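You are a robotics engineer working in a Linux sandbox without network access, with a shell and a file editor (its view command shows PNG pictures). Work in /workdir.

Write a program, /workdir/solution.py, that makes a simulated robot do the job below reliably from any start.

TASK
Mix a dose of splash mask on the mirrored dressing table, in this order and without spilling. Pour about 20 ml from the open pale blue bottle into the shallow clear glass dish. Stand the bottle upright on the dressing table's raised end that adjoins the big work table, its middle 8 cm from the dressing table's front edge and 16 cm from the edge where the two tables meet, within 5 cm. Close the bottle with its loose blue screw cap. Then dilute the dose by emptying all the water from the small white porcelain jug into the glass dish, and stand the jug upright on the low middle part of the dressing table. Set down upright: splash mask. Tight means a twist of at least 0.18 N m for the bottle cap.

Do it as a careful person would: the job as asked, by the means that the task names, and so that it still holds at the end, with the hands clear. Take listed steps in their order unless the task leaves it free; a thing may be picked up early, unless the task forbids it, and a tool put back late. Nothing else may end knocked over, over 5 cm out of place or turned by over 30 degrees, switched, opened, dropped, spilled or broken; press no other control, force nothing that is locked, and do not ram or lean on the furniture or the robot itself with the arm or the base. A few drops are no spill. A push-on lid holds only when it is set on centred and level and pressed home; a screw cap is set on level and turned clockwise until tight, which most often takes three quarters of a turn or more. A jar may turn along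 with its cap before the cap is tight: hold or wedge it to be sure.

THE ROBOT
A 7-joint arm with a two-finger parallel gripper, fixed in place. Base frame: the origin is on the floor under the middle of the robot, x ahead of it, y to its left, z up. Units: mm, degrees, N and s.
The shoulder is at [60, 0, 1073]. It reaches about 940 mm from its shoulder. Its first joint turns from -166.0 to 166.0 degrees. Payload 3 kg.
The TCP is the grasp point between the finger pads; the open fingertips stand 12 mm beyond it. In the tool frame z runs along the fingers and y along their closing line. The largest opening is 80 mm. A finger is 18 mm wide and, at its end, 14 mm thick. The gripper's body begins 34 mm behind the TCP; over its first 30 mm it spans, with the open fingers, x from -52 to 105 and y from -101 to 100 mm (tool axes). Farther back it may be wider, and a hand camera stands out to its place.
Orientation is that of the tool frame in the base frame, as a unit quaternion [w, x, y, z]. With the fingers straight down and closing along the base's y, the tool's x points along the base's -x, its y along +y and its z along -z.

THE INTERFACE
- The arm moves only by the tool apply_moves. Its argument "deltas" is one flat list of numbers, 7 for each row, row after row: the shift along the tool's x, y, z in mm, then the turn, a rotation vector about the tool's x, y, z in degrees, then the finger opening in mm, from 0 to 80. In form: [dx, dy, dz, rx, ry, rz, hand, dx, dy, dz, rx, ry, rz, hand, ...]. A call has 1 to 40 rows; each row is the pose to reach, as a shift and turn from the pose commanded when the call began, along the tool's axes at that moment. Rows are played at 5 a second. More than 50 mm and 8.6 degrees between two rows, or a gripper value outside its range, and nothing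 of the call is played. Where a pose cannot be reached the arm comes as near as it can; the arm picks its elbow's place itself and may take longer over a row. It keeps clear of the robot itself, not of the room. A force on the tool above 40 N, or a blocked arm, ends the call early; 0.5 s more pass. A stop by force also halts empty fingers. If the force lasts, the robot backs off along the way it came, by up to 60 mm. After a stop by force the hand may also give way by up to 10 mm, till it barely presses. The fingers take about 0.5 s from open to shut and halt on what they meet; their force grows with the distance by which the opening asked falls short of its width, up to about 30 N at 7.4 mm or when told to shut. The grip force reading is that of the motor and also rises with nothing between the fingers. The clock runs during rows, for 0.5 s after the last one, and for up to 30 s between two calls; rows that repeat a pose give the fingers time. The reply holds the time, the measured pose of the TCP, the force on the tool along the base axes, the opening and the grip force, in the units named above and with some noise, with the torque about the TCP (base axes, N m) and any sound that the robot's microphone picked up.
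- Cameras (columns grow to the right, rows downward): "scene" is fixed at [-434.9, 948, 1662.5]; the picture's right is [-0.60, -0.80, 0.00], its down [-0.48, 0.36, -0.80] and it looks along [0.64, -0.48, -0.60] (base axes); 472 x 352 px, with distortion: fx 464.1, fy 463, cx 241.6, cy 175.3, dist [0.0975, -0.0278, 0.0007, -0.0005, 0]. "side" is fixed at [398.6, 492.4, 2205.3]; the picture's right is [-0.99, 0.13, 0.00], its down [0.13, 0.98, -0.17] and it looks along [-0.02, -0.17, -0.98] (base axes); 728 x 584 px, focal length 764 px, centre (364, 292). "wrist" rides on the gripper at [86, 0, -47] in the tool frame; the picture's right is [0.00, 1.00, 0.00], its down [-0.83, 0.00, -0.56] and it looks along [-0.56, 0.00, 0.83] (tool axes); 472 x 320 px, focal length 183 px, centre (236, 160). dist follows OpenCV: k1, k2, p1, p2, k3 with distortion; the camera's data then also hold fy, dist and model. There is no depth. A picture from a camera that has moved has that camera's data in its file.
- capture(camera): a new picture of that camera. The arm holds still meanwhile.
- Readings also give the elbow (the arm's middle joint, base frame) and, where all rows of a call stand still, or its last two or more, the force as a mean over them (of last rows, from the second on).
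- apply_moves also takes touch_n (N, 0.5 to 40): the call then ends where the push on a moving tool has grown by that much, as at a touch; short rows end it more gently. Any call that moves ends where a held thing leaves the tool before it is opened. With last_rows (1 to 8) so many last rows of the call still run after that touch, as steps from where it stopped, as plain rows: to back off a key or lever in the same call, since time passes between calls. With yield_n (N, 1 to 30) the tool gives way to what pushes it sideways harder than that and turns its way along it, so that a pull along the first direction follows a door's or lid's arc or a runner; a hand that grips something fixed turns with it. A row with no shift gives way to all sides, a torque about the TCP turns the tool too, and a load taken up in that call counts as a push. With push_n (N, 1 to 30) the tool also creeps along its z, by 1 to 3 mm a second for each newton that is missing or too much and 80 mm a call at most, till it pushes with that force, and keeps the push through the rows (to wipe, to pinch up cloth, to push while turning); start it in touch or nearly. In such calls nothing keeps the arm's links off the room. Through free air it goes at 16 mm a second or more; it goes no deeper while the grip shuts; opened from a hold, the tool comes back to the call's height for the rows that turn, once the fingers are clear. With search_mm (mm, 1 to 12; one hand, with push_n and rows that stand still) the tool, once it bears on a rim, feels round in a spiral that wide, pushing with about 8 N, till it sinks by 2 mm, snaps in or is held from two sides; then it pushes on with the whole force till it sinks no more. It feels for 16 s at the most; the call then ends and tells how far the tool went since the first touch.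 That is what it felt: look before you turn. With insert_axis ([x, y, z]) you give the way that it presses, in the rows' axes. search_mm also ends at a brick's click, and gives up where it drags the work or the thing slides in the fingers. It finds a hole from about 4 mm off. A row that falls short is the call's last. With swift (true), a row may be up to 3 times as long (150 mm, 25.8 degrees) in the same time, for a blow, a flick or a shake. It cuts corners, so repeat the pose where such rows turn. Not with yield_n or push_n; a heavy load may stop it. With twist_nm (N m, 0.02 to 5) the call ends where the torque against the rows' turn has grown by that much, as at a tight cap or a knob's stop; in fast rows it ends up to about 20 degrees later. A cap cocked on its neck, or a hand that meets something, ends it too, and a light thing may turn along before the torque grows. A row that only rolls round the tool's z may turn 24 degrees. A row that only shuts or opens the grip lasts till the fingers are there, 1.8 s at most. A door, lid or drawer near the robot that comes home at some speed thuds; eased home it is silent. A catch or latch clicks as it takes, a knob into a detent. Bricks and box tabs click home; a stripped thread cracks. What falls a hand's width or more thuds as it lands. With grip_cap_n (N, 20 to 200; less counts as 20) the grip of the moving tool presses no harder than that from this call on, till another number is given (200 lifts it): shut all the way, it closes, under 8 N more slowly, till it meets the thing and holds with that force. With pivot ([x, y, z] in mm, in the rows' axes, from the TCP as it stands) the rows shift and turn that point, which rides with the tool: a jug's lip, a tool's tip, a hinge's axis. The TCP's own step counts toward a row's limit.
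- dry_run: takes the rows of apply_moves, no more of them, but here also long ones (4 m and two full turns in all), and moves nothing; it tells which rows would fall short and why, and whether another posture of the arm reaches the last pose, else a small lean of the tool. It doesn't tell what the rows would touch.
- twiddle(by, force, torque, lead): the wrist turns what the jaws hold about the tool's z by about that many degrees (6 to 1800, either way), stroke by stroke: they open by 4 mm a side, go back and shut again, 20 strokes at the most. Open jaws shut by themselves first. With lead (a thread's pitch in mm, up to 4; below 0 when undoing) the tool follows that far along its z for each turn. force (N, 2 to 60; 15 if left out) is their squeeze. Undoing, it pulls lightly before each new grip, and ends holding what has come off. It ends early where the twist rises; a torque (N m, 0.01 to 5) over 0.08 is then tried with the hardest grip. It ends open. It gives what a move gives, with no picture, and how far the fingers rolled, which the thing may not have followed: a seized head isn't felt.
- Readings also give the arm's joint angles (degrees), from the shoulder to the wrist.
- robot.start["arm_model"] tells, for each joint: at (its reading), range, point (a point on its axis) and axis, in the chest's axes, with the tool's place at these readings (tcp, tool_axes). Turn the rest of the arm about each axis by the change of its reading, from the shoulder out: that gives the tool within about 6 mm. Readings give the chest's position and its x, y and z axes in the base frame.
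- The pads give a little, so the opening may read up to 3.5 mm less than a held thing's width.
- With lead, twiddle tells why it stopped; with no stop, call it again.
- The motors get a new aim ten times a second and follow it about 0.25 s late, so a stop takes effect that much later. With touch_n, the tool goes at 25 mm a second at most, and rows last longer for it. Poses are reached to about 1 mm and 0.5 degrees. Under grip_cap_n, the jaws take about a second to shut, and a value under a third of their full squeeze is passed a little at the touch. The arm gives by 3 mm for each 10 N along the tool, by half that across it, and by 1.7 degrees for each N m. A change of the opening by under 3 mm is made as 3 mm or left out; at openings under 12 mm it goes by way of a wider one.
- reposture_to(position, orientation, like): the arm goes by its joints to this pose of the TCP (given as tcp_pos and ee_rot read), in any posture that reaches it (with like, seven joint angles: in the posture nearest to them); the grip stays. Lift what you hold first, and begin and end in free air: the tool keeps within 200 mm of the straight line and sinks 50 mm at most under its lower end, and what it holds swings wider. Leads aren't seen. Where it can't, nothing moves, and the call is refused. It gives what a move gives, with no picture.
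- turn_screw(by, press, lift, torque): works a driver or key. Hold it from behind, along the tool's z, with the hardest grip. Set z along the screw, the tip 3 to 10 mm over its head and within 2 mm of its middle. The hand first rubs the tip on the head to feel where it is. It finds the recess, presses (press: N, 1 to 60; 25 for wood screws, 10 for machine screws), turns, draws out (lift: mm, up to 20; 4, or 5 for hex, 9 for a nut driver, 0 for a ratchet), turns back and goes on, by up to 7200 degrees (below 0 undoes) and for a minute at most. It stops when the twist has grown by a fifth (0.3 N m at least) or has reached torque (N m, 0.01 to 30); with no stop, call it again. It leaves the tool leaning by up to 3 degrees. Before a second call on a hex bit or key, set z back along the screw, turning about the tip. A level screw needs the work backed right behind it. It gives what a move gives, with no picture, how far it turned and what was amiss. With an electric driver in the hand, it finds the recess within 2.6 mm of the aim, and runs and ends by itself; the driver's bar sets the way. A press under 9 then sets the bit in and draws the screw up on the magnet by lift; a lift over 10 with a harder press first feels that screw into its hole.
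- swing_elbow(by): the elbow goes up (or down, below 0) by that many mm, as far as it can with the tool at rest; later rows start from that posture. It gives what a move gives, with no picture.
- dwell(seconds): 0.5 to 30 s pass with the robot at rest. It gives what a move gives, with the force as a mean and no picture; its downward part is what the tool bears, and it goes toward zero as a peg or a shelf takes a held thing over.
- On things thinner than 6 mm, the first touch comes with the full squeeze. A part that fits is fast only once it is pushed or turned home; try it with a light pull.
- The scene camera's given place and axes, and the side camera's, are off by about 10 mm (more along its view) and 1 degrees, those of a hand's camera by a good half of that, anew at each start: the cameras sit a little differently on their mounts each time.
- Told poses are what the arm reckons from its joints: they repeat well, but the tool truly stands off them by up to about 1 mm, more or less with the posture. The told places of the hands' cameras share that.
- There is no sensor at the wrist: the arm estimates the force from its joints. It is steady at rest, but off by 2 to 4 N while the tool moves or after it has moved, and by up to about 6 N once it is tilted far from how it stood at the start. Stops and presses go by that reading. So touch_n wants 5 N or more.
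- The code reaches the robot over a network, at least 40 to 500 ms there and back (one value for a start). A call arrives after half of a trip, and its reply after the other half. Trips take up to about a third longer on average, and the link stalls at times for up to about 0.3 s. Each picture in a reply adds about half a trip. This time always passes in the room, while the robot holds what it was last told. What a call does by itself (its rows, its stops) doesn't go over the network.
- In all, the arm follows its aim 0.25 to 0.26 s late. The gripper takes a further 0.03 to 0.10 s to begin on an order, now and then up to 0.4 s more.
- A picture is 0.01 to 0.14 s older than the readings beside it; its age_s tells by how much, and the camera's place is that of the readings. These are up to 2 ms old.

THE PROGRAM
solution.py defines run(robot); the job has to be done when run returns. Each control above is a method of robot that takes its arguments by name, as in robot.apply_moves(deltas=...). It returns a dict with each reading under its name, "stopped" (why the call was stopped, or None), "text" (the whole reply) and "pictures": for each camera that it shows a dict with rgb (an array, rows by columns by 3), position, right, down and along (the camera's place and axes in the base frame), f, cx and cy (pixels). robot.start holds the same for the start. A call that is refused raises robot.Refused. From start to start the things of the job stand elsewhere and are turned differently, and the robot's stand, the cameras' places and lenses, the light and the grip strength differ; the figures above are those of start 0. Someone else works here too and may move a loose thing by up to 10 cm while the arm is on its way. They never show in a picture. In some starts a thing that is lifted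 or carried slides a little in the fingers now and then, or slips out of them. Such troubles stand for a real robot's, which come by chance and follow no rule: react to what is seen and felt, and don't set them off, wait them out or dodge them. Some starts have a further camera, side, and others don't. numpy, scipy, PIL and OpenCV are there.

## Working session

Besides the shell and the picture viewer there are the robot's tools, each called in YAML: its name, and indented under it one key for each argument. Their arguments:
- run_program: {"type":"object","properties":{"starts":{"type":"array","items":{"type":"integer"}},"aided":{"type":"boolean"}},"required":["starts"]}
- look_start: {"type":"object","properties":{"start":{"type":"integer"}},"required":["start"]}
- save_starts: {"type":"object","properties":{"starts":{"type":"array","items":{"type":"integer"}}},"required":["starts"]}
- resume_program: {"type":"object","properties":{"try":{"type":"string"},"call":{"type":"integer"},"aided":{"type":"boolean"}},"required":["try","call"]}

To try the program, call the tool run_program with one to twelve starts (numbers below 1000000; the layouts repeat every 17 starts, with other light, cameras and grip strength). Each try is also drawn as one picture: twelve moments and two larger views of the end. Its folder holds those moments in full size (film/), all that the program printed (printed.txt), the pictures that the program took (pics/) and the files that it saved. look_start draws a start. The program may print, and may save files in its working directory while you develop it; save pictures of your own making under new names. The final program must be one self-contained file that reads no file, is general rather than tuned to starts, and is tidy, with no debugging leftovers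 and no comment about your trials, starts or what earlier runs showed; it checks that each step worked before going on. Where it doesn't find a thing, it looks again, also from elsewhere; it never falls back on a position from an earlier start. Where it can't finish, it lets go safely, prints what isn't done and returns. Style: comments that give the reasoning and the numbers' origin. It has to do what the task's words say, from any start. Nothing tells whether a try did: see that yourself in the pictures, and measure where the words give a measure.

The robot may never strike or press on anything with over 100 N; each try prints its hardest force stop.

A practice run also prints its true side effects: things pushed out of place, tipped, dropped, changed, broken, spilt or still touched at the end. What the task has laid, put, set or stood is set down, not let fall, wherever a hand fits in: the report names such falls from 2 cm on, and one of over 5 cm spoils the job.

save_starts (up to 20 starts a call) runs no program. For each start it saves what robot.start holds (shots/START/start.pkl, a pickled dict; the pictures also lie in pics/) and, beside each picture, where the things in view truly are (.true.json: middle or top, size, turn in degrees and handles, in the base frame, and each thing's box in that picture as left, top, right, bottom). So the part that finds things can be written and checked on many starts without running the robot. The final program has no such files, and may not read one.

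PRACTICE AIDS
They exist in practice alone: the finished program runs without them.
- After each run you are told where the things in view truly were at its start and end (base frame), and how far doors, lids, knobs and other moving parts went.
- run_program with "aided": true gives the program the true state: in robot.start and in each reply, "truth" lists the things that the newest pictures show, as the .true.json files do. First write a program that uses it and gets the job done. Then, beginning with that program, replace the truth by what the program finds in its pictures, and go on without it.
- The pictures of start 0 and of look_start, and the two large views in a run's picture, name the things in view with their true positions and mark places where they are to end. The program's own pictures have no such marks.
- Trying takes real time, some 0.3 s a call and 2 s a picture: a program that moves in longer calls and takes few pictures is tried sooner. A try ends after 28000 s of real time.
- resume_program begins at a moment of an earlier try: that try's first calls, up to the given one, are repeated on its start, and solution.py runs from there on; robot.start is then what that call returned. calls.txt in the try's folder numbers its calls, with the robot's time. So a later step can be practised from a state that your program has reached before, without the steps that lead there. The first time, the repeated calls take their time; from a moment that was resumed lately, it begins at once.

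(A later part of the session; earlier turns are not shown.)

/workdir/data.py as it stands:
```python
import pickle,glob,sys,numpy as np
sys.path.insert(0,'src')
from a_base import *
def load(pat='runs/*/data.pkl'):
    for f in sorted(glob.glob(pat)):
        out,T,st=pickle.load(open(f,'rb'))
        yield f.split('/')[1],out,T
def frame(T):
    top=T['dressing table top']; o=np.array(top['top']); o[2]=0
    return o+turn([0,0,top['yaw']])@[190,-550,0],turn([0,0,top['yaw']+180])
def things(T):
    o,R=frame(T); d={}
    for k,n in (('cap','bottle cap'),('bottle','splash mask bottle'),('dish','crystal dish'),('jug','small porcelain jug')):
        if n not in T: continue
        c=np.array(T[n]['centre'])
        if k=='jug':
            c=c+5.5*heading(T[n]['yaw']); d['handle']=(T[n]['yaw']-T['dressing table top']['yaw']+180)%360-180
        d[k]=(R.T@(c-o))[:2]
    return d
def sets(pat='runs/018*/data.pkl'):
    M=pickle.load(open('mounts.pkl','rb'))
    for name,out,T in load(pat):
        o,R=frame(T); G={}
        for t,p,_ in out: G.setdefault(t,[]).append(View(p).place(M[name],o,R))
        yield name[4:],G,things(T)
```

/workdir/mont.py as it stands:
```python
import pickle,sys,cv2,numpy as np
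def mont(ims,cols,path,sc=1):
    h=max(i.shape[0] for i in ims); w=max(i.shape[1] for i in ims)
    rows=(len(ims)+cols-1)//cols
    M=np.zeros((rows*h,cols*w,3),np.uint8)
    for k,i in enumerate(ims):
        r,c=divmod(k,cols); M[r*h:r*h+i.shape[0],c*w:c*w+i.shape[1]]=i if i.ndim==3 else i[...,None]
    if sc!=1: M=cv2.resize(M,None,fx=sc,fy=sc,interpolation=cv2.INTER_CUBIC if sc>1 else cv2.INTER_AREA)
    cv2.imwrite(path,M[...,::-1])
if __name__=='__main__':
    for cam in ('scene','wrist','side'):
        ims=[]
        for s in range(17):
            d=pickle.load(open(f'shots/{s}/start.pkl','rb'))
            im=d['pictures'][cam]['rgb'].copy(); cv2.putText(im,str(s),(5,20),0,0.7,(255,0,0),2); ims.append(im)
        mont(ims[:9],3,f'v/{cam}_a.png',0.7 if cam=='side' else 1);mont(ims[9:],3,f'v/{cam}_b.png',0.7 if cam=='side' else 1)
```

View /workdir/start0/pics/000_scene.png

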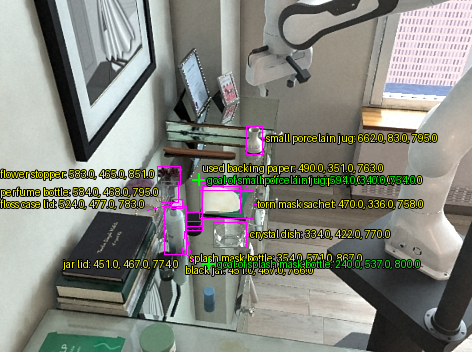

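View /workdir/start0/pics/000_side.png

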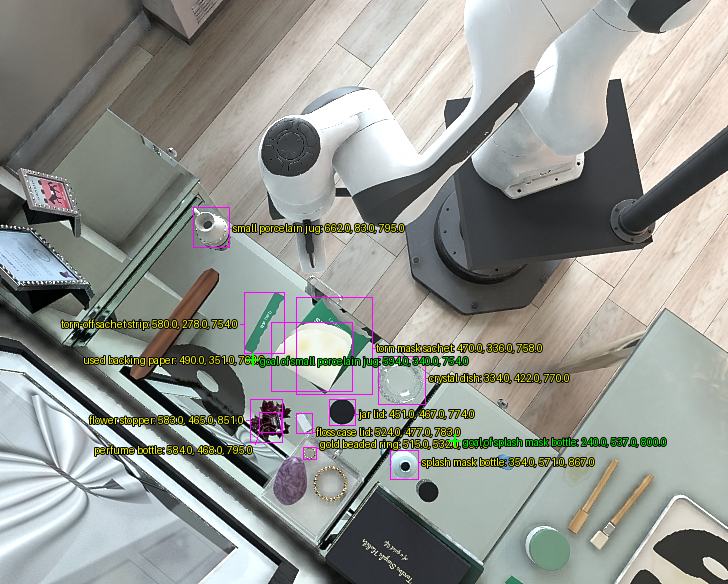

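```bash
cd /workdir && cat kin.py; cat > lay.py <<'E'
import json,glob,pickle,numpy as np
from data import *
def layouts(rng=range(17)):
    for s in rng:
        T={}
        for f in glob.glob(f'shots/{s}/pics/*.true.json'):
            j=json.load(open(f))
            for t in (j if isinstance(j,list) else j.get('things',j)): T[t['name']]=t
        yield s,T
if __name__=='__main__':
    for s,T in layouts():
        o,R=frame(T); th=things(T)
        print(s,'yaw',round((T['dressing table top']['yaw']+360)%360-180),'sh',(R.T@(np.array([60,0,0])-o))[:2].round(),{k:np.round(v).tolist() for k,v in th.items()})
    print(json.dumps(T['crystal dish'])); print(json.dumps(T['small porcelain jug'])); print(json.dumps(T['splash mask bottle'])); print(list(T))
E
python lay.py; cat runs/005_start4/printed.txt | cut -c1-260 | head -70
```

```text
import numpy as np
from lib0 import *
def axrot(a,t):
    c,s=np.cos(t),np.sin(t); x,y,z=a; C=1-c
    return np.array([[c+x*x*C,x*y*C-z*s,x*z*C+y*s],[y*x*C+z*s,c+y*y*C,y*z*C-x*s],[z*x*C-y*s,z*y*C+x*s,c+z*z*C]])
def rotvec(R):
    v=0.5*np.array([R[2,1]-R[1,2],R[0,2]-R[2,0],R[1,0]-R[0,1]]); s=np.linalg.norm(v); c=(np.trace(R)-1)/2
    if s<1e-6 and c>0: return v
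    if s<1e-3 and c<0: return Rot.from_matrix(R).as_rotvec()
    return v*np.arctan2(s,c)/s
class Kin:
    def __init__(s,st):
        m=st['arm_model']; c=np.array(st['chest position'])
        s.q0=np.array(m['at']); s.lo,s.hi=np.array(m['range']).T
        s.pt=np.array(m['point'])+c; s.ax=np.array(m['axis']); s.ax/=np.linalg.norm(s.ax,axis=1)[:,None]
        s.tcp=np.array(m['tcp'])+c; s.tR=np.array(m['tool_axes']).T
    def fk(s,q):
        R=np.eye(3); t=np.zeros(3); P=[];A=[]
        for i in range(7):
            P.append(R@s.pt[i]+t); A.append(R@s.ax[i])
            Q=axrot(s.ax[i],np.radians(q[i]-s.q0[i])); t=t+R@(s.pt[i]-Q@s.pt[i]); R=R@Q
        return R@s.tcp+t,R@s.tR,np.array(P),np.array(A)
    def ik(s,p,R,q,it=60,m=3,ns=0.3):
        q=np.array(q,float); mid=(s.lo+s.hi)/2; half=(s.hi-s.lo)/2
        for k in range(it):
            t,Q,P,A=s.fk(q); e=np.r_[(p-t)/300,rotvec(R@Q.T)]
            n=np.linalg.norm(e)
            if n<1e-3 and k>it*0.5*(ns>0): break
            J=np.vstack([np.cross(A,t-P).T/300,A.T])
            Ji=J.T@np.linalg.inv(J@J.T+1e-3*np.eye(6))
            dq=Ji@(e*min(1,0.4/max(n,1e-9)))
            u=(q-mid)/half
            if k<it-8: dq+=(np.eye(7)-Ji@J)@(-ns*u**7)
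            q=np.clip(q+np.degrees(dq),s.lo+m,s.hi-m)
        t,Q,_,_=s.fk(q)
        return q,np.linalg.norm(p-t)+5*np.degrees(np.linalg.norm(rotvec(R@Q.T)))
    def margin(s,q): return np.minimum(q-s.lo,s.hi-q).min()
def toolR(az,pitch,roll=0):
    # approach along azimuth az, pitched down by pitch, camera up
    return rv([0,0,az])@rv([0,pitch,0])@np.array([[0,0,1.],[0,-1,0],[1,0,0]])@rv([0,0,roll])
0 yaw 45 sh [-428. -413.] {'bottle': [184.0, -217.0], 'dish': [64.0, -308.0], 'handle': -101.0, 'jug': [57.0, -774.0]}
1 yaw 45 sh [-528. -463.] {'bottle': [167.0, -220.0], 'dish': [74.0, -295.0], 'handle': 21.0, 'jug': [49.0, -717.0]}
2 yaw 45 sh [-478. -513.] {'cap': [69.0, -70.0], 'bottle': [165.0, -189.0], 'dish': [79.0, -320.0], 'handle': -64.0, 'jug': [50.0, -773.0]}
3 yaw 45 sh [-478. -413.] {'cap': [70.0, -71.0], 'bottle': [170.0, -225.0], 'dish': [94.0, -325.0], 'handle': -173.0, 'jug': [87.0, -798.0]}
4 yaw 0 sh [-510. -420.] {'cap': [70.0, -70.0], 'bottle': [165.0, -190.0], 'dish': [62.0, -326.0], 'handle': 72.0, 'jug': [57.0, -745.0]}
5 yaw 45 sh [-528. -513.] {'bottle': [182.0, -210.0], 'dish': [80.0, -319.0], 'handle': -91.0, 'jug': [72.0, -791.0]}
6 yaw 45 sh [-478. -462.] {'bottle': [164.0, -85.0], 'dish': [80.0, -320.0], 'handle': 0.0, 'jug': [70.0, -680.0]}
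7 yaw 45 sh [-478. -513.] {'cap': [69.0, -70.0], 'bottle': [162.0, -94.0], 'dish': [77.0, -297.0], 'handle': 94.0, 'jug': [63.0, -712.0]}
8 yaw 0 sh [-460. -420.] {'bottle': [165.0, -190.0], 'dish': [85.0, -348.0], 'handle': -141.0, 'jug': [169.0, -810.0]}
9 yaw 45 sh [-478. -462.] {'cap': [70.0, -70.0], 'bottle': [160.0, -72.0], 'dish': [80.0, -320.0], 'handle': -97.0, 'jug': [63.0, -693.0]}
10 yaw 45 sh [-478. -462.] {'cap': [70.0, -70.0], 'bottle': [165.0, -190.0], 'dish': [80.0, -320.0], 'handle': -85.0, 'jug': [63.0, -695.0]}
11 yaw 45 sh [-528. -463.] {'bottle': [165.0, -190.0], 'dish': [65.0, -329.0], 'handle': -167.0, 'jug': [187.0, -642.0]}
12 yaw 45 sh [-478. -462.] {'cap': [70.0, -70.0], 'bottle': [165.0, -190.0], 'dish': [83.0, -327.0], 'handle': -88.0, 'jug': [64.0, -738.0]}
13 yaw 45 sh [-528. -412.] {'cap': [70.0, -69.0], 'bottle': [165.0, -190.0], 'dish': [66.0, -319.0], 'handle': -176.0, 'jug': [70.0, -780.0]}
14 yaw 0 sh [-410. -420.] {'bottle': [181.0, -218.0], 'dish': [67.0, -324.0], 'handle': 174.0, 'jug': [59.0, -662.0]}
15 yaw 45 sh [-427. -412.] {'bottle': [166.0, -189.0], 'dish': [86.0, -350.0], 'handle': 0.0, 'jug': [71.0, -679.0]}
16 yaw 45 sh [-478. -413.] {'cap': [70.0, -71.0], 'bottle': [178.0, -70.0], 'dish': [64.0, -293.0], 'handle': 0.0, 'jug': [70.0, -680.0]}
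{"name": "crystal dish", "centre": [358.0, 468.0, 770.0], "size": [88.0, 86.0, 31.0], "yaw": 107.0, "tilt": 0, "foot_top_z": [754.0, 785.0], "box": [240, 151, 264, 169]}
{"name": "small porcelain jug", "centre": [640.0, 202.0, 795.0], "size": [71.0, 60.0, 82.0], "yaw": -135.0, "tilt": 0, "foot_top_z": [754.0, 836.0], "box": [269, 235, 295, 264]}
{"name": "splash mask bottle", "centre": [281.0, 706.0, 867.0], "size": [44.0, 44.0, 134.0], "yaw": 153.0, "tilt": 0, "foot_top_z": [800.0, 934.0], "box": [263, 88, 275, 120]}
['splash mask bottle', 'crystal dish', 'dressing table book end', 'small porcelain jug', 'dressing table top', 'bottle cap', 'bamboo stirrer', 'mask brush']
[  55.34662698   14.86216592  -20.97616904  121.98769322 -104.72196716
   56.52440679  -41.0541351 ] 0.007869445517825115
clock: 3.3
tcp_pos: [651.7, 263.3, 1039.5]
ee_rot: [0.122, 0.753, -0.145, 0.631]
force: [1.1, 0.8, 1.0]
ft_torque: [0.02, 0.39, 0.22]
opening: 80.0
grasp_force: 0.1
joint angles: [53.0, 14.6, -18.5, 122.1, -105.2, 56.8, -41.2]
elbow: [175.0, 108.1, 1359.3]
chest position: [-0.0, 0.1, 1073.1]
chest axes: [[1.0, 0.0, 0.0], [0.0, 1.0, 0.0], [0.0, 0.0, 1.0]]
clock=5.5 tcp_pos=[651.9, 263.8, 880.6] force=[0.7, 1.4, 1.7] ft_torque=[0.2, 0.31, 0.25] opening=80.0 grasp_force=0.0 joint angles=[52.9, 35.0, -17.5, 117.2, -108.5, 59.0, -23.6] None
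clock=7.3 tcp_pos=[735.1, 229.7, 879.9] force=[1.4, 0.9, 1.3] ft_torque=[-0.02, 0.44, 0.12] opening=80.0 grasp_force=0.0 joint angles=[45.4, 41.7, -19.6, 105.4, -112.4, 51.3, -25.5] None
clock=9.5 tcp_pos=[734.9, 229.6, 879.8] force=[1.6, 1.0, 1.1] ft_torque=[-0.04, 0.4, 0.05] opening=40.9 grasp_force=20.6 joint angles=[45.4, 41.7, -19.6, 105.5, -112.5, 51.3, -25.5] None
clock=12.4 tcp_pos=[734.9, 229.6, 879.8] force=[1.5, 1.0, 1.1] ft_torque=[-0.05, 0.4, 0.06] opening=40.9 grasp_force=20.7 joint angles=[45.4, 41.7, -19.6, 105.5, -112.5, 51.3, -25.5] None
clock=13.8 tcp_pos=[734.6, 230.0, 939.5] force=[0.9, 1.0, -0.2] ft_torque=[0.03, 0.39, 0.28] opening=40.9 grasp_force=20.8 joint angles=[45.9, 34.2, -20.4, 108.3, -111.4, 49.8, -30.9] None
clock=16.8 tcp_pos=[734.6, 230.2, 939.7] force=[1.0, 1.0, -0.1] ft_torque=[0.03, 0.35, 0.27] opening=40.9 grasp_force=21.0 joint angles=[45.9, 34.2, -20.4, 108.2, -111.4, 49.9, -30.8] None
clock=19.2 tcp_pos=[616.0, 100.5, 940.3] force=[1.0, 1.0, 0.7] ft_torque=[0.31, 0.44, 0.1] opening=40.9 grasp_force=20.9 joint angles=[46.7, 14.0, -25.6, 140.1, -128.4, 57.0, -17.1] None
20 clock=21.3 tcp_pos=[599.9, 107.1, 912.4] force=[0.5, 0.7, -0.1] ft_torque=[-0.07, 0.32, 0.34] opening=40.9 grasp_force=21.0 joint angles=[42.6, 12.3, -26.1, 137.4, -119.6, 34.9, -28.3] None
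40 clock=23.3 tcp_pos=[585.8, 112.8, 864.4] force=[0.9, 0.6, 0.3] ft_torque=[0.06, 0.35, 0.3] opening=40.9 grasp_force=20.8 joint angles=[37.5, 18.1, -26.8, 133.5, -103.5, 14.6, -44.2] None
50 clock=24.8 tcp_pos=[581.3, 114.6, 842.0] force=[0.8, 0.6, 0.7] ft_torque=[-0.01, 0.22, 0.21] opening=40.9 grasp_force=21.2 joint angles=[35.0, 21.3, -26.8, 134.3, -79.9, 6.9, -67.8] None
55 clock=25.9 tcp_pos=[579.2, 115.8, 836.8] force=[0.8, 0.2, -0.3] ft_torque=[-0.12, 0.44, 0.27] opening=40.9 grasp_force=21.0 joint angles=[28.5, 20.7, -20.2, 136.1, -64.4, 6.8, -84.2] None
58 clock=29.8 tcp_pos=[577.3, 116.1, 832.9] force=[1.3, -0.3, -0.4] ft_torque=[-0.04, 0.24, 0.2] opening=40.9 grasp_force=20.4 joint angles=[23.5, 20.5, -14.8, 136.8, -56.0, 7.6, -93.0] None
{'name': 'crystal dish', 'centre': [632.0, 94.0, 770.0], 'size': [88.0, 86.0, 31.0], 'yaw': -158.0, 'tilt': 0, 'foot_top_z': [754.0, 785.0]} {'name': 'splash mask bottle', 'centre': [568.0, 120.0, 825.0], 'size': [44.0, 44.0, 134.0], 'yaw': -135.0, 'tilt': 58,
60 clock=33.5 tcp_pos=[577.2, 116.1, 830.8] force=[1.1, 0.9, -0.4] ft_torque=[-0.12, 0.2, 0.28] opening=40.9 grasp_force=21.2 joint angles=[19.4, 20.4, -10.3, 137.0, -49.8, 8.8, -99.5] None
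{'name': 'crystal dish', 'centre': [632.0, 94.0, 770.0], 'size': [88.0, 86.0, 31.0], 'yaw': -158.0, 'tilt': 0, 'foot_top_z': [754.0, 785.0]} {'name': 'splash mask bottle', 'centre': [567.0, 120.0, 824.0], 'size': [44.0, 44.0, 134.0], 'yaw': -133.0, 'tilt': 60,
62 clock=37.4 tcp_pos=[576.8, 116.2, 828.3] force=[1.2, 1.1, 0.2] ft_torque=[-0.16, 0.4, 0.26] opening=40.9 grasp_force=20.9 joint angles=[16.2, 20.5, -6.8, 137.0, -45.1, 10.0, -104.0] None
{'name': 'crystal dish', 'centre': [632.0, 94.0, 770.0], 'size': [88.0, 86.0, 31.0], 'yaw': -158.0, 'tilt': 0, 'foot_top_z': [754.0, 785.0]} {'name': 'splash mask bottle', 'centre': [566.0, 121.0, 822.0], 'size': [44.0, 44.0, 134.0], 'yaw': -133.0, 'tilt': 62,
64 clock=41.1 tcp_pos=[576.3, 116.9, 826.4] force=[0.8, 0.7, -1.0] ft_torque=[-0.04, 0.16, 0.26] opening=40.9 grasp_force=20.5 joint angles=[12.4, 20.6, -2.5, 136.8, -39.7, 11.7, -109.5] None
{'name': 'crystal dish', 'centre': [632.0, 94.0, 770.0], 'size': [88.0, 86.0, 31.0], 'yaw': -158.0, 'tilt': 0, 'foot_top_z': [754.0, 785.0]} {'name': 'splash mask bottle', 'centre': [566.0, 121.0, 820.0], 'size': [44.0, 44.0, 134.0], 'yaw': -131.0, 'tilt': 64,
66 clock=44.9 tcp_pos=[576.0, 116.5, 824.5] force=[0.6, 0.8, -0.4] ft_torque=[-0.05, 0.09, 0.21] opening=40.9 grasp_force=21.2 joint angles=[9.4, 20.8, 0.8, 136.5, -35.7, 12.9, -113.6] None
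{'name': 'crystal dish', 'centre': [632.0, 94.0, 770.0], 'size': [88.0, 86.0, 31.0], 'yaw': -158.0, 'tilt': 0, 'foot_top_z': [754.0, 785.0]} {'name': 'splash mask bottle', 'centre': [565.0, 121.0, 819.0], 'size': [44.0, 44.0, 134.0], 'yaw': -130.0, 'tilt': 66,
68 clock=48.8 tcp_pos=[575.4, 116.8, 822.4] force=[0.6, 0.1, -0.3] ft_torque=[0.14, 0.35, 0.15] opening=40.9 grasp_force=21.2 joint angles=[6.7, 21.2, 3.8, 135.9, -32.0, 14.9, -117.4] None
{'name': 'crystal dish', 'centre': [632.0, 94.0, 770.0], 'size': [88.0, 86.0, 31.0], 'yaw': -158.0, 'tilt': 0, 'foot_top_z': [754.0, 785.0]} {'name': 'splash mask bottle', 'centre': [565.0, 121.0, 817.0], 'size': [44.0, 44.0, 134.0], 'yaw': -129.0, 'tilt': 68,
70 clock=52.5 tcp_pos=[574.5, 117.4, 820.1] force=[1.3, 0.5, -0.1] ft_torque=[-0.23, 0.26, 0.35] opening=40.9 grasp_force=20.8 joint angles=[4.4, 21.6, 6.3, 135.5, -28.9, 16.1, -120.4] None
{'name': 'crystal dish', 'centre': [632.0, 94.0, 770.0], 'size': [88.0, 86.0, 31.0], 'yaw': -158.0, 'tilt': 0, 'foot_top_z': [754.0, 785.0]} {'name': 'splash mask bottle', 'centre': [564.0, 122.0, 815.0], 'size': [44.0, 44.0, 134.0], 'yaw': -127.0, 'tilt': 69,
72 clock=56.4 tcp_pos=[574.7, 117.4, 821.1] force=[0.6, 0.2, 0.1] ft_torque=[0.04, 0.14, 0.26] opening=40.9 grasp_force=21.2 joint angles=[1.6, 21.7, 9.5, 134.9, -25.0, 18.5, -124.4] None
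{'name': 'crystal dish', 'centre': [632.0, 94.0, 770.0], 'size': [88.0, 86.0, 31.0], 'yaw': -158.0, 'tilt': 0, 'foot_top_z': [754.0, 785.0]} {'name': 'splash mask bottle', 'centre': [563.0, 122.0, 816.0], 'size': [44.0, 44.0, 134.0], 'yaw': -126.0, 'tilt': 72,
74 clock=60.1 tcp_pos=[574.3, 117.4, 821.7] force=[0.6, 0.5, -0.6] ft_torque=[-0.17, 0.2, 0.13] opening=40.9 grasp_force=21.2 joint angles=[-0.6, 21.8, 11.8, 134.2, -21.9, 20.5, -127.5] None
{'name': 'crystal dish', 'centre': [632.0, 94.0, 770.0], 'size': [88.0, 86.0, 31.0], 'yaw': -158.0, 'tilt': 0, 'foot_top_z': [754.0, 785.0]} {'name': 'splash mask bottle', 'centre': [563.0, 122.0, 817.0], 'size': [44.0, 44.0, 134.0], 'yaw': -124.0, 'tilt': 74,
76 clock=63.9 tcp_pos=[574.1, 117.4, 822.3] force=[0.2, 0.6, -0.5] ft_torque=[-0.25, 0.15, -0.01] opening=40.9 grasp_force=20.6 joint angles=[-2.8, 22.0, 14.1, 133.4, -18.8, 22.8, -130.6] None
{'name': 'crystal dish', 'centre': [632.0, 94.0, 770.0], 'size': [88.0, 86.0, 31.0], 'yaw': -158.0, 'tilt': 0, 'foot_top_z': [754.0, 785.0]} {'name': 'splash mask bottle', 'centre': [562.0, 122.0, 819.0], 'size': [44.0, 44.0, 134.0], 'yaw': -123.0, 'tilt': 76,
78 clock=67.8 tcp_pos=[574.2, 117.5, 823.6] force=[0.4, -0.1, -1.1] ft_torque=[-0.11, 0.12, 0.04] opening=40.9 grasp_force=21.0 joint angles=[-4.2, 22.3, 15.7, 132.3, -16.6, 25.5, -132.8] None
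{'name': 'crystal dish', 'centre': [632.0, 94.0, 770.0], 'size': [88.0, 86.0, 31.0], 'yaw': -158.0, 'tilt': 0, 'foot_top_z': [754.0, 785.0]} {'name': 'splash mask bottle', 'centre': [562.0, 122.0, 820.0], 'size': [44.0, 44.0, 134.0], 'yaw': -121.0, 'tilt': 78,
80 clock=71.5 tcp_pos=[574.4, 117.3, 824.5] force=[0.0, -0.1, -0.9] ft_torque=[-0.13, 0.08, 0.17] opening=40.9 grasp_force=21.0 joint angles=[-5.6, 22.6, 17.2, 131.3, -14.4, 27.7, -135.1] None
{'name': 'crystal dish', 'centre': [632.0, 94.0, 770.0], 'size': [88.0, 86.0, 31.0], 'yaw': -158.0, 'tilt': 0, 'foot_top_z': [754.0, 785.0]} {'name': 'splash mask bottle', 'centre': [563.0, 122.0, 822.0], 'size': [44.0, 44.0, 134.0], 'yaw': -120.0, 'tilt': 80,
82 clock=75.5 tcp_pos=[573.8, 117.6, 825.4] force=[-0.3, -0.1, -1.0] ft_torque=[-0.03, 0.29, 0.08] opening=40.9 grasp_force=21.2 joint angles=[-7.0, 22.9, 18.5, 130.6, -12.3, 29.6, -137.1] None
{'name': 'crystal dish', 'centre': [632.0, 94.0, 770.0], 'size': [88.0, 86.0, 31.0], 'yaw': -158.0, 'tilt': 0, 'foot_top_z': [754.0, 785.0]} {'name': 'splash mask bottle', 'centre': [562.0, 122.0, 823.0], 'size': [44.0, 44.0, 134.0], 'yaw': -118.0, 'tilt': 82,
84 clock=79.2 tcp_pos=[573.9, 117.8, 826.3] force=[0.1, -0.3, -0.9] ft_torque=[-0.05, 0.12, 0.17] opening=40.9 grasp_force=20.4 joint angles=[-8.1, 23.4, 19.6, 129.3, -10.4, 32.2, -139.0] None
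{'name': 'crystal dish', 'centre': [632.0, 94.0, 770.0], 'size': [88.0, 86.0, 31.0], 'yaw': -158.0, 'tilt': 0, 'foot_top_z': [754.0, 785.0]} {'name': 'splash mask bottle', 'centre': [562.0, 123.0, 824.0], 'size': [44.0, 44.0, 134.0], 'yaw': -117.0, 'tilt': 84,
86 clock=82.9 tcp_pos=[574.0, 118.1, 827.5] force=[0.2, 0.7, -0.9] ft_torque=[-0.06, 0.24, 0.1] opening=40.9 grasp_force=20.7 joint angles=[-9.1, 23.8, 20.6, 128.2, -8.7, 34.6, -140.6] None
{'name': 'crystal dish', 'centre': [632.0, 94.0, 770.0], 'size': [88.0, 86.0, 31.0], 'yaw': -158.0, 'tilt': 0, 'foot_top_z': [754.0, 785.0]} {'name': 'splash mask bottle', 'centre': [562.0, 123.0, 826.0], 'size': [44.0, 44.0, 134.0], 'yaw': -115.0, 'tilt': 86,
88 clock=86.9 tcp_pos=[574.7, 117.5, 828.1] force=[1.4, 0.3, -1.1] ft_torque=[-0.19, 0.37, 0.03] opening=40.9 grasp_force=21.0 joint angles=[-9.7, 24.4, 21.1, 126.7, -7.6, 37.3, -141.7] None
{'name': 'crystal dish', 'centre': [632.0, 94.0, 770.0], 'size': [88.0, 86.0, 31.0], 'yaw': -158.0, 'tilt': 0, 'foot_top_z': [754.0, 785.0]} {'name': 'splash mask bottle', 'centre': [563.0, 123.0, 827.0], 'size': [44.0, 44.0, 134.0], 'yaw': -114.0, 'tilt': 88,
90 clock=90.8 tcp_pos=[574.3, 117.3, 829.0] force=[1.5, 0.2, -1.0] ft_torque=[-0.06, 0.46, 0.33] opening=40.9 grasp_force=20.7 joint angles=[-10.5, 24.9, 21.8, 125.5, -6.2, 39.8, -142.8] None
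{'name': 'crystal dish', 'centre': [632.0, 94.0, 770.0], 'size': [88.0, 86.0, 31.0], 'yaw': -158.0, 'tilt': 0, 'foot_top_z': [754.0, 785.0]} {'name': 'splash mask bottle', 'centre': [562.0, 122.0, 828.0], 'size': [44.0, 44.0, 134.0], 'yaw': -112.0, 'tilt': 90,
70 clock=93.2 tcp_pos=[574.9, 117.0, 825.1] force=[0.8, -0.7, 0.7] ft_torque=[0.18, 0.21, 0.14] opening=40.9 grasp_force=20.8 joint angles=[2.7, 20.9, 8.1, 135.5, -28.4, 17.2, -121.3] None
55 clock=94.4 tcp_pos=[578.5, 115.8, 836.4] force=[0.4, 0.2, 0.3] ft_torque=[-0.01, 0.24, -0.08] opening=40.9 grasp_force=20.9 joint angles=[28.8, 20.7, -20.3, 136.2, -63.7, 6.9, -84.6] None
40 clock=95.9 tcp_pos=[585.8, 112.6, 864.2] force=[1.0, 0.0, 0.3] ft_torque=[0.1, 0.28, -0.12] opening=40.9 grasp_force=21.0 joint angles=[44.2, 19.5, -33.8, 133.2, -102.7, 12.4, -43.7] None
0 clock=98.4 tcp_pos=[616.2, 100.9, 940.0] force=[1.6, 0.6, -0.6] ft_torque=[0.14, 0.21, 0.14] opening=40.9 grasp_force=20.5 joint angles=[52.3, 15.0, -31.1, 139.9, -128.0, 56.3, -16.2] None
```

```bash
cd /workdir && for f in e5 e6 e7 e8 e9; do echo "=== $f"; cat $f.py; done; cat runs/016_start4/printed.txt | cut -c1-220; for r in 012 013 014 015; do echo == $r; tail -30 runs/${r}_start4/printed.txt | cut -c1-220; done
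```

```text
=== e5
def run(robot):
    a=Arm.__new__(Arm); a.robot=robot; a.log=[]; a.hand=50; a.last=robot.dwell(seconds=0.5); a.sync()
    def down(az): return rv([0,0,az])@np.diag([-1.,1,-1])
    def st(tag):
        r=a.cap(); t=truth(r); print(tag,[(t[k]['centre'],t[k]['yaw'],t[k]['tilt']) for k in ('splash mask bottle','bottle cap') if k in t])
    def b2(r): return f"{r['tcp_pos']} F{r['force']} Tz{r['ft_torque'][2]} q7 {r['joint angles'][6]} {r['stopped']}"
    a.go([734,236,1000]); a.go(a.p,down(30)); a.go(a.p,down(179)); print(b2(a.go([734,236,938]))); 
    a.rows([(a.p,a.R)],hand=0); st('held')
    for k in range(12):
        r=a.rows(a.line(a.p,a.R@rv([0,0,20]),deg=5),push_n=16); print(b2(r)); a.sync(); st(k)
    a.rows([(a.p,a.R)],hand=50); a.go(a.p+[0,0,60]); st('end')
    pickle.dump(a.log,open('log.pkl','wb'))
=== e6
def run(robot):
    a=Arm.__new__(Arm); a.robot=robot; a.log=[]; a.hand=50; a.last=robot.dwell(seconds=0.5); a.sync()
    def down(az): return rv([0,0,az])@np.diag([-1.,1,-1])
    def st(tag):
        r=a.cap(); t=truth(r); b,c=t['splash mask bottle'],t['bottle cap']; print(tag,b['centre'],b['yaw'],c['centre'],c['yaw'],'rel',(c['yaw']-b['yaw'])%360,b['tilt']); return c['centre']
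    def press(F):
        for k in range(8):
            f=a.last['force'][2] if 'force' in a.last else 0
            if f>F-1.5: break
            a.rows([(a.p-[0,0,min(3,0.25*(F-f))],a.R)])
    def turn(tag,n=30,step=2):
        D=[]
        for k in range(n):
            r=a.rows([(a.p,a.R@rv([0,0,step]))])
            D.append([r['ft_torque'][2],np.degrees(rotvec(quatR(r['ee_rot']).T@a.R))[2],r['force'][2],r['tcp_pos'][2]])
        D=np.array(D); print(tag,'tz,lag,fz,z',D[5:].mean(0).round(3),D[5:].std(0).round(3),D[-1,3],'lag',D[:8,1].round(2))
    c=[736,237]
    a.go([c[0],c[1],1000]); a.go(a.p,down(30)); a.go(a.p,down(150))
    a.go([c[0],c[1],938]); turn('free'); a.go(a.p,down(150))
    a.rows([(a.p,a.R)],hand=0); st('held'); a.rec(robot.dwell(seconds=0.5)); press(17); turn('grip17'); c=st('after')
    a.go([a.p[0],a.p[1],938]); a.rows([(a.p,a.R)],hand=50)
    for F,h in ((20,18),(33,18)):
        a.go([c[0],c[1],970]); a.go(a.p,down(150),hand=h); a.go([c[0],c[1],960]); press(F); turn('tip%d'%F); c=st('after')
    a.go(a.p+[0,0,60]); st('end')
    pickle.dump(a.log,open('log.pkl','wb'))
=== e7
def run(robot):
    a=Arm.__new__(Arm); a.robot=robot; a.log=[]; a.hand=50; a.last=robot.dwell(seconds=0.5); a.sync()
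    K=Kin(robot.start)
    def down(az): return rv([0,0,az])@np.diag([-1.,1,-1])
    def st(tag):
        r=a.cap(); t=truth(r); b,c=t['splash mask bottle'],t['bottle cap']; print(tag,b['centre'],b['yaw'],c['centre'],c['yaw'],'rel',(c['yaw']-b['yaw'])%360,b['tilt']); return c['centre']
    c=[736,237]
    a.go([c[0],c[1],1000]); a.go(a.p,down(30))
    a.go([c[0],c[1],944]); a.rows([(a.p,a.R)],hand=0); out=[]
    for k in range(8):
        r=a.rows([(a.p-[0,0,2],a.R)]); out.append((r['tcp_pos'][2],r['force'][2]))
        if r['force'][2]>33: break
    print('axial',out); r=a.rec(robot.dwell(seconds=3)); print(r['tcp_pos'],r['force'])
    a.go([c[0],c[1],r['tcp_pos'][2]]); a.rows([(a.p,a.R)],hand=80); a.go([650,237,1040]); c=st('x')
    az=-25; R=toolR(az,10); f=rv([0,0,az])@[1,0,0]; s=rv([0,0,az])@[0,1,0]
    g=np.array([c[0],c[1],850.]); p=g-f*90+[0,0,190]
    q,e=K.ik(p,R,[40,40,-20,105,-110,45,-26])
    a.rec(robot.reposture_to(position=list(p),orientation=Rquat(R),like=list(q))); a.p,a.R=p,R
    a.go(g-f*90); a.go(g); a.rows([(a.p,a.R)],hand=0); a.go(g+[0,0,10]); g=np.array([650,260,850.]); a.go(g+[0,0,10])
    for dz in (3,-1.5,-3.0):
        a.go(g+[0,0,dz]); m=[]
        for sg in (1,-1,1,-1):
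            F=[]
            for k in range(6):
                r=a.rows([(a.p+sg*s*2,a.R)]); F.append([np.dot(r['force'],s),r['force'][2],np.dot(a.p-r['tcp_pos'],s)])
            m.append(np.mean(F[2:],0))
        print(dz,np.round(m,2).tolist())
    a.go(g); a.rows([(a.p,a.R)],hand=80); a.go(g-f*90); st('end')
    pickle.dump(a.log,open('log.pkl','wb'))
=== e8
def run(robot):
    a=Arm.__new__(Arm); a.robot=robot; a.log=[]; a.hand=80; a.last=robot.dwell(seconds=0.5); a.sync()
    K=Kin(robot.start)
    def down(az): return rv([0,0,az])@np.diag([-1.,1,-1])
    def st(tag):
        r=a.cap(); t=truth(r); b,c=t['splash mask bottle'],t['bottle cap']; print(tag,b['centre'],b['yaw'],c['centre'],c['yaw'],'rel',(c['yaw']-b['yaw'])%360,b['tilt']); return c['centre']
    def b2(r): return f"{r['tcp_pos']} F{r['force']} T{r['ft_torque']} q7 {r['joint angles'][6]} {str(r['stopped'])[:40]}"
    def press(F):
        r=a.rows([(a.p,a.R)]*2)
        for k in range(10):
            f=r['force'][2]
            if f>F-0.7: break
            r=a.rows([(a.p-[0,0,min(8,0.5*(F-f))],a.R)]*3)
        print('pressed',b2(r))
    c=[650,260]
    a.go(a.p+[0,0,180],hand=50)
    p=np.array([650,260,1030.]); R=down(100); q,e=K.ik(p,R,[20,20,0,110,0,50,-80])
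    a.rec(robot.reposture_to(position=list(p),orientation=Rquat(R),like=list(q))); a.p,a.R=p,R
    a.go([c[0],c[1],940]); a.rows([(a.p,a.R)],hand=0); st('held')
    for F in (20,25,29,33,36,38):
        press(F); r=a.rows(a.line(a.p,a.R@rv([0,0,20]),deg=4)); print(b2(r)); st(F)
    a.go([c[0],c[1],r['tcp_pos'][2]]); a.rows([(a.p,a.R)],hand=50)
    a.go(a.p+[0,0,60]); st('end')
    pickle.dump(a.log,open('log.pkl','wb'))
=== e9
def run(robot):
    a=Arm.__new__(Arm); a.robot=robot; a.log=[]; a.hand=80; a.last=robot.dwell(seconds=0.5); a.sync()
    K=Kin(robot.start)
    def down(az): return rv([0,0,az])@np.diag([-1.,1,-1])
    def st(tag):
        r=a.cap(); t=truth(r); b,c=t['splash mask bottle'],t['bottle cap']; print(tag,b['centre'],b['yaw'],c['centre'],c['yaw'],'rel',(c['yaw']-b['yaw'])%360,b['tilt']); return c['centre']
    def b2(r): return f"{r['tcp_pos']} F{r['force']} T{r['ft_torque']} q7 {r['joint angles'][6]} {str(r['stopped'])[:40]}"
    def press(F):
        r=a.rows([(a.p,a.R)]*2)
        for k in range(10):
            f=r['force'][2]
            if f>F-0.7: break
            r=a.rows([(a.p-[0,0,min(8,0.5*(F-f))],a.R)]*3)
        print('pressed',b2(r))
    c=[650,260]
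    a.go(a.p+[0,0,180],hand=50)
    p=np.array([650,260,1030.]); R=down(100); q,e=K.ik(p,R,[20,20,0,110,0,50,-80])
    a.rec(robot.reposture_to(position=list(p),orientation=Rquat(R),like=list(q))); a.p,a.R=p,R
    a.go([c[0],c[1],940]); a.rows([(a.p,a.R)],hand=0); st('held')
    a.go([c[0],c[1],944])
    r=a.rec(robot.turn_screw(by=40,press=50,lift=0,torque=1.0)); print(r['text']); a.sync(); st('ts')
    a.rows([(a.p,a.R)],hand=50)
    a.go(a.p+[0,0,60]); st('end')
    pickle.dump(a.log,open('log.pkl','wb'))
above ([629.0, -320.0, 795.0], -108.0, 0)
near ([629.0, -320.0, 795.0], -108.0, 0)
6.5 [627.3, -325.1, 830.2] F[0.7, 0.0, 1.8] o36.5 q[-6, 40, -26, 102, 24, 43, 63] None
held ([629.0, -320.0, 795.0], -108.0, 0)
moved ([638.0, -245.0, 805.0], -70.0, 0)
12.2 [639.6, -249.9, 830.3] F[0.5, 1.0, 0.8] o36.5 q[-6, 35, -18, 108, 17, 39, 36] None
left ([637.0, -245.0, 795.0], -70.0, 0)
side above ([637.0, -245.0, 795.0], -70.0, 0)
20.1 [614.0, -177.1, 825.2] F[1.7, -0.1, -0.5] o59.4 q[13, 37, -15, 123, -101, 64, -18] None
side ([637.0, -245.0, 795.0], -70.0, 0)
22.0 [637.5, -243.0, 810.5] F[0.7, -0.3, 0.6] o59.4 q[8, 43, -18, 116, -106, 59, -18] None
around ([637.0, -245.0, 795.0], -70.0, 0)
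23.5 [637.5, -242.8, 811.9] F[2.0, 0.0, 3.1] o27.5 q[8, 43, -18, 116, -106, 59, -18] None
grip ([639.0, -245.0, 795.0], -70.0, 0)
25.9 [636.8, -242.5, 866.2] F[1.2, -0.4, -1.8] o27.5 q[9, 35, -19, 120, -106, 58, -22] None
lifted ([638.0, -244.0, 849.0], -70.0, 0)
32.0 [617.6, 132.2, 866.2] F[2.2, -0.8, -0.6] o27.5 q[33, 39, 0, 109, -73, 87, -31] None
over ([618.0, 131.0, 848.0], -70.0, 0)
50 ([611.0, 152.0, 842.0], -70.0, 50)
short 3.3 [7.7, 24.7, 11.0, 120.1, -43.2, 43.5, -58.3]
short 5.6 [4.4, 24.6, 12.7, 120.8, -38.4, 40.7, -63.0]
60 41.7 [616.3, 135.7, 852.7] F[0.9, -11.9, 7.2] o27.5 q[4, 25, 13, 121, -38, 41, -63] None
60 ([612.0, 148.0, 841.0], -70.0, 57)
short 7.8 [0.7, 24.7, 14.8, 121.6, -33.2, 37.8, -68.2]
short 10.3 [-3.2, 25.2, 17.4, 121.8, -27.7, 36.2, -74.1]
short 11.9 [-7.2, 26.0, 20.2, 121.8, -22.4, 35.1, -79.8]
short 12.0 [-11.8, 27.1, 23.7, 121.6, -16.7, 34.8, -85.9]
80 50.1 [619.8, 124.2, 842.3] F[2.5, -21.9, 11.2] o27.9 q[-12, 27, 24, 122, -17, 35, -86] None
80 ([615.0, 139.0, 835.0], -72.0, 72)
short 12.0 [-16.0, 28.4, 27.0, 121.2, -11.8, 35.0, -91.3]
short 12.1 [-20.6, 30.3, 30.6, 120.5, -7.0, 35.6, -97.1]
short 10.9 [-25.0, 32.5, 33.9, 119.5, -2.7, 36.8, -102.3]
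short 6.4 [-28.7, 34.6, 36.9, 118.1, 1.0, 39.3, -106.6]
100 59.2 [622.1, 118.0, 833.0] F[-0.4, -12.3, 3.8] o27.9 q[-29, 35, 37, 118, 1, 39, -107] None
100 ([616.0, 135.0, 831.0], 128.0, 92)
120 67.2 [626.5, 109.4, 844.5] F[0.6, 0.9, 0.1] o27.9 q[-42, 44, 46, 112, 11, 52, -118] None
120 ([621.0, 126.0, 849.0], 112.0, 112)
140 75.7 [632.1, 92.9, 854.3] F[0.8, 0.5, -1.2] o27.9 q[-48, 55, 49, 102, 17, 66, -125] None
140 ([627.0, 107.0, 864.0], 111.0, 132)
end ([630.0, 99.0, 870.0], 111.0, 142)
short 7.4 [-13.2, 27.4, 25.8, 121.7, -16.4, 34.3, -86.2]
up ([617.0, 135.0, 838.0], -70.0, 13)
101.0 [637.1, -243.2, 816.0] F[1.2, -0.2, -1.0] o27.3 q[9, 42, -19, 117, -106, 58, -18] None
STOP stopped in row 1: the force on the tool changed by as much as was asked; the commanded pose now lies on the row's line, as far along as the tool got
short 7.2 [8.8, 42.3, -19.3, 116.5, -106.3, 57.7, -18.1]
102.1 [637.3, -243.1, 815.2] F[1.2, 0.1, 0.8] o27.3 q[9, 42, -19, 116, -106, 58, -18] stopped in row 1: the force on the tool changed by as much a
down ([636.0, -240.0, 801.0], -70.0, 13)
clear ([633.0, -231.0, 795.0], -70.0, 0)
== 012
free tz,lag,fz,z [ 1.26000e-01 -8.20000e-02  2.88000e-01  9.38672e+02] [0.103 0.128 0.445 0.115] 938.5 lag [-0.05 -0.08 -0.   -0.07 -0.13  0.06  0.06  0.1 ]
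held [736.0, 237.0, 867.0] 156.0 [736.0, 237.0, 932.0] 172.0 rel 16.0 0
grip17 tz,lag,fz,z [ 9.20000e-02 -1.50000e-02  1.37320e+01  9.38088e+02] [0.071 0.126 0.479 0.148] 938.0 lag [-0.05  0.03 -0.   -0.07 -0.13  0.06 -0.05 -0.05]
after [737.0, 237.0, 867.0] 98.0 [737.0, 237.0, 932.0] 113.0 rel 15.0 0
tip20 tz,lag,fz,z [2.15000e-01 3.00000e-03 1.99880e+01 9.59344e+02] [0.075 0.109 0.778 0.07 ] 959.4 lag [-0.05  0.03 -0.11 -0.03  0.12  0.06  0.1  -0.05]
after [736.0, 241.0, 867.0] 58.0 [736.0, 241.0, 932.0] 72.0 rel 14.0 0
tip33 tz,lag,fz,z [2.86000e-01 1.78000e-01 2.92400e+01 9.59144e+02] [0.089 0.091 0.522 0.075] 958.9 lag [0.09 0.06 0.11 0.08 0.38 0.06 0.1  0.1 ]
after [738.0, 244.0, 867.0] 27.0 [738.0, 244.0, 932.0] 35.0 rel 8.0 0
end [737.0, 244.0, 867.0] 26.0 [737.0, 244.0, 932.0] 35.0 rel 9.0 0
== 013
axial [(944.6, 4.6), (944.6, 8.0), (944.6, 11.8), (944.6, 15.2), (944.5, 18.3), (944.7, 22.8), (944.6, 25.4), (944.3, 28.6)]
[738.1, 236.9, 944.3] [-2.2, -0.2, 28.3]
x [735.0, 237.0, 867.0] 156.0 [735.0, 237.0, 932.0] 172.0 rel 16.0 0
3 [[1.03, -1.02, -0.02], [1.6, -1.3, -0.16], [1.11, -0.62, -0.26], [1.51, -0.92, -0.02]]
-1.5 [[-0.77, 5.95, 0.27], [3.06, 5.78, -1.7], [-0.53, 6.15, 0.12], [3.4, 5.75, -1.69]]
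short 3.7 [52.6, 39.7, -16.5, 114.5, -104.9, 61.0, -22.8]
-3.0 [[-1.08, 8.65, 0.55], [3.53, 8.7, -1.88], [-0.52, 9.22, 0.7], [4.4, 8.27, -1.87]]
end [650.0, 260.0, 867.0] 156.0 [650.0, 260.0, 932.0] 172.0 rel 16.0 0
== 014
held [650.0, 260.0, 867.0] 156.0 [650.0, 260.0, 932.0] 172.0 rel 16.0 0
pressed [651.2, 260.5, 940.4] F[-3.3, -0.9, 19.9] T[-0.1, 0.35, 0.15] q7 -75.6 None
[652.3, 260.9, 940.4] F[1.4, -1.6, 19.1] T[-0.05, 0.3, 0.21] q7 -56.6 None
20 [653.0, 260.0, 867.0] 138.0 [652.0, 261.0, 932.0] 152.0 rel 14.0 0
pressed [652.6, 261.0, 939.2] F[0.2, -1.1, 25.6] T[0.0, 0.48, 0.25] q7 -56.6 None
[652.5, 261.1, 937.0] F[0.3, 0.4, 20.9] T[0.0, 0.37, 0.52] q7 -38.1 None
25 [652.0, 261.0, 867.0] 126.0 [652.0, 261.0, 932.0] 139.0 rel 13.0 0
pressed [652.6, 261.5, 936.4] F[0.2, -0.5, 28.6] T[-0.02, 0.42, 0.48] q7 -37.8 None
[652.5, 261.4, 933.8] F[0.7, -1.4, 23.6] T[-0.22, 0.28, 0.33] q7 -19.2 None
29 [652.0, 261.0, 867.0] 110.0 [652.0, 261.0, 932.0] 122.0 rel 12.0 0
pressed [653.1, 261.8, 929.7] F[-1.7, -0.5, 32.8] T[-0.19, 0.24, 0.17] q7 -19.2 None
[653.7, 261.3, 929.6] F[0.2, 0.7, 31.0] T[-0.23, 0.44, 0.31] q7 -0.7 None
33 [653.0, 261.0, 867.0] 94.0 [653.0, 261.0, 932.0] 102.0 rel 8.0 0
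pressed [653.9, 261.7, 929.6] F[-1.4, -0.9, 36.9] T[-0.39, 0.46, 0.11] q7 -0.2 None
[654.2, 261.0, 929.5] F[0.3, -2.8, 36.4] T[-0.28, 0.35, 0.21] q7 18.4 None
36 [653.0, 261.0, 867.0] 77.0 [653.0, 261.0, 932.0] 82.0 rel 5.0 0
pressed [654.3, 261.1, 929.5] F[-0.6, -2.4, 38.0] T[-0.2, 0.35, 0.1] q7 18.6 None
STOP stopped in row 5: the force on the tool passed its limit at 40 N (the readings are from after the stop); the commanded pose is now the measured one
[655.9, 260.6, 929.7] F[0.2, -0.1, 4.8] T[0.11, 0.31, 0.15] q7 37.1 stopped in row 5: the force on the tool 
38 [655.0, 261.0, 867.0] 58.0 [655.0, 261.0, 932.0] 62.0 rel 4.0 0
end [645.0, 252.0, 867.0] 59.0 [645.0, 252.0, 932.0] 63.0 rel 4.0 0
== 015
held [650.0, 260.0, 867.0] 156.0 [650.0, 260.0, 932.0] 172.0 rel 16.0 0
clock: 242.2
tcp_pos: [639.7, 259.7, 941.7]
ee_rot: [0.043, -0.652, 0.756, -0.041]
force: [1.5, 0.3, -0.7]
mean force: [0.33, 0.12, 3.42]
ft_torque: [0.1, 0.37, 0.11]
opening: 25.0
grasp_force: 21.3
joint angles: [20.5, 20.8, 4.4, 112.2, -7.0, 41.2, -52.0]
elbow: [235.1, 72.0, 1339.2]
chest position: [-0.0, 0.1, 1073.1]
chest axes: [[1.0, 0.0, 0.0], [0.0, 1.0, 0.0], [0.0, 0.0, 1.0]]
stops so far: 1, the hardest at 40 N
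turned: 0.0
stopped: the bit has found no recess
ts [648.0, 258.0, 869.0] 138.0 [641.0, 259.0, 934.0] 154.0 rel 16.0 7
end [656.0, 257.0, 867.0] 138.0 [656.0, 257.0, 932.0] 154.0 rel 16.0 0
```

```bash
cd /workdir && cat p8.py | head -50; cat > q1.py <<'E'
import pickle,sys,numpy as np
from data import *
from mont import mont
L=pickle.load(open('runs/005_start4/log.pkl','rb'))
P=[r['pictures']['wrist'] for r in L if r.get('pictures') and 'wrist' in r['pictures']]
print(len(P))
mont([P[i]['rgb'] for i in (1,2,3,4,5,16,32,34,36,38,39)]+[[r['pictures']['scene']['rgb'] for r in L if r.get('pictures') and 'scene' in r['pictures']][0][:320]],3,'v/a.png')
E
python q1.py
```

```text
from data import *
from d_find import *
S=list(sets())
R={}
for name,G,T in S:
  for tag,V in (('close',G['dish']),('row',G['row']),('row3',G['row'][3:6])):
    w=130
    xs=T['dish'][0]+np.arange(-w,w,1.); ys=T['dish'][1]+np.arange(-w,w,1.)
    P=plane(xs,ys,0)[...,:2]-T['dish']; d=np.linalg.norm(P,axis=2)
    M={'bead':bead_map(V,xs,ys,z=784.5,radius=42.5,s1=.7,s2=1.5),'rim':ring_map(V,xs,ys,784.5,42.5),'rim44':ring_map(V,xs,ys,785,44),'rim40':ring_map(V,xs,ys,783,40),
       'foot':ring_map(V,xs,ys,757,23),'foot26':ring_map(V,xs,ys,756,26),'foot21':ring_map(V,xs,ys,758,21),'foot28':ring_map(V,xs,ys,756,28)}
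    M['bead']=cv2.GaussianBlur(M['bead'],(0,0),.7)
    M['b+r']=M['bead']+M['rim']; M['b+r+f']=M['bead']+M['rim']+0.5*M['foot']; M['all']=M['bead']+.5*(M['rim']+M['rim44']+M['foot']+M['foot26'])
    M['prod']=M['bead']*np.maximum(M['rim']+.5*M['foot']+.5*M['foot26'],0)
    for k,m in M.items():
        a=np.where(d<6,m,-9); i,j=np.unravel_index(a.argmax(),m.shape)
        R.setdefault((tag,k),[]).append((a.max(),m[d>10].max(),np.hypot(*P[i,j])))
for k,v in R.items():
    v=np.array(v); print(k,'true min %.2f mean %.2f | false max %.2f | ratio min %.2f | err mean %.1f max %.1f'%(v[:,0].min(),v[:,0].mean(),v[:,1].max(),(v[:,0]/v[:,1]).min(),v[:,2].mean(),v[:,2].max()))
40
```

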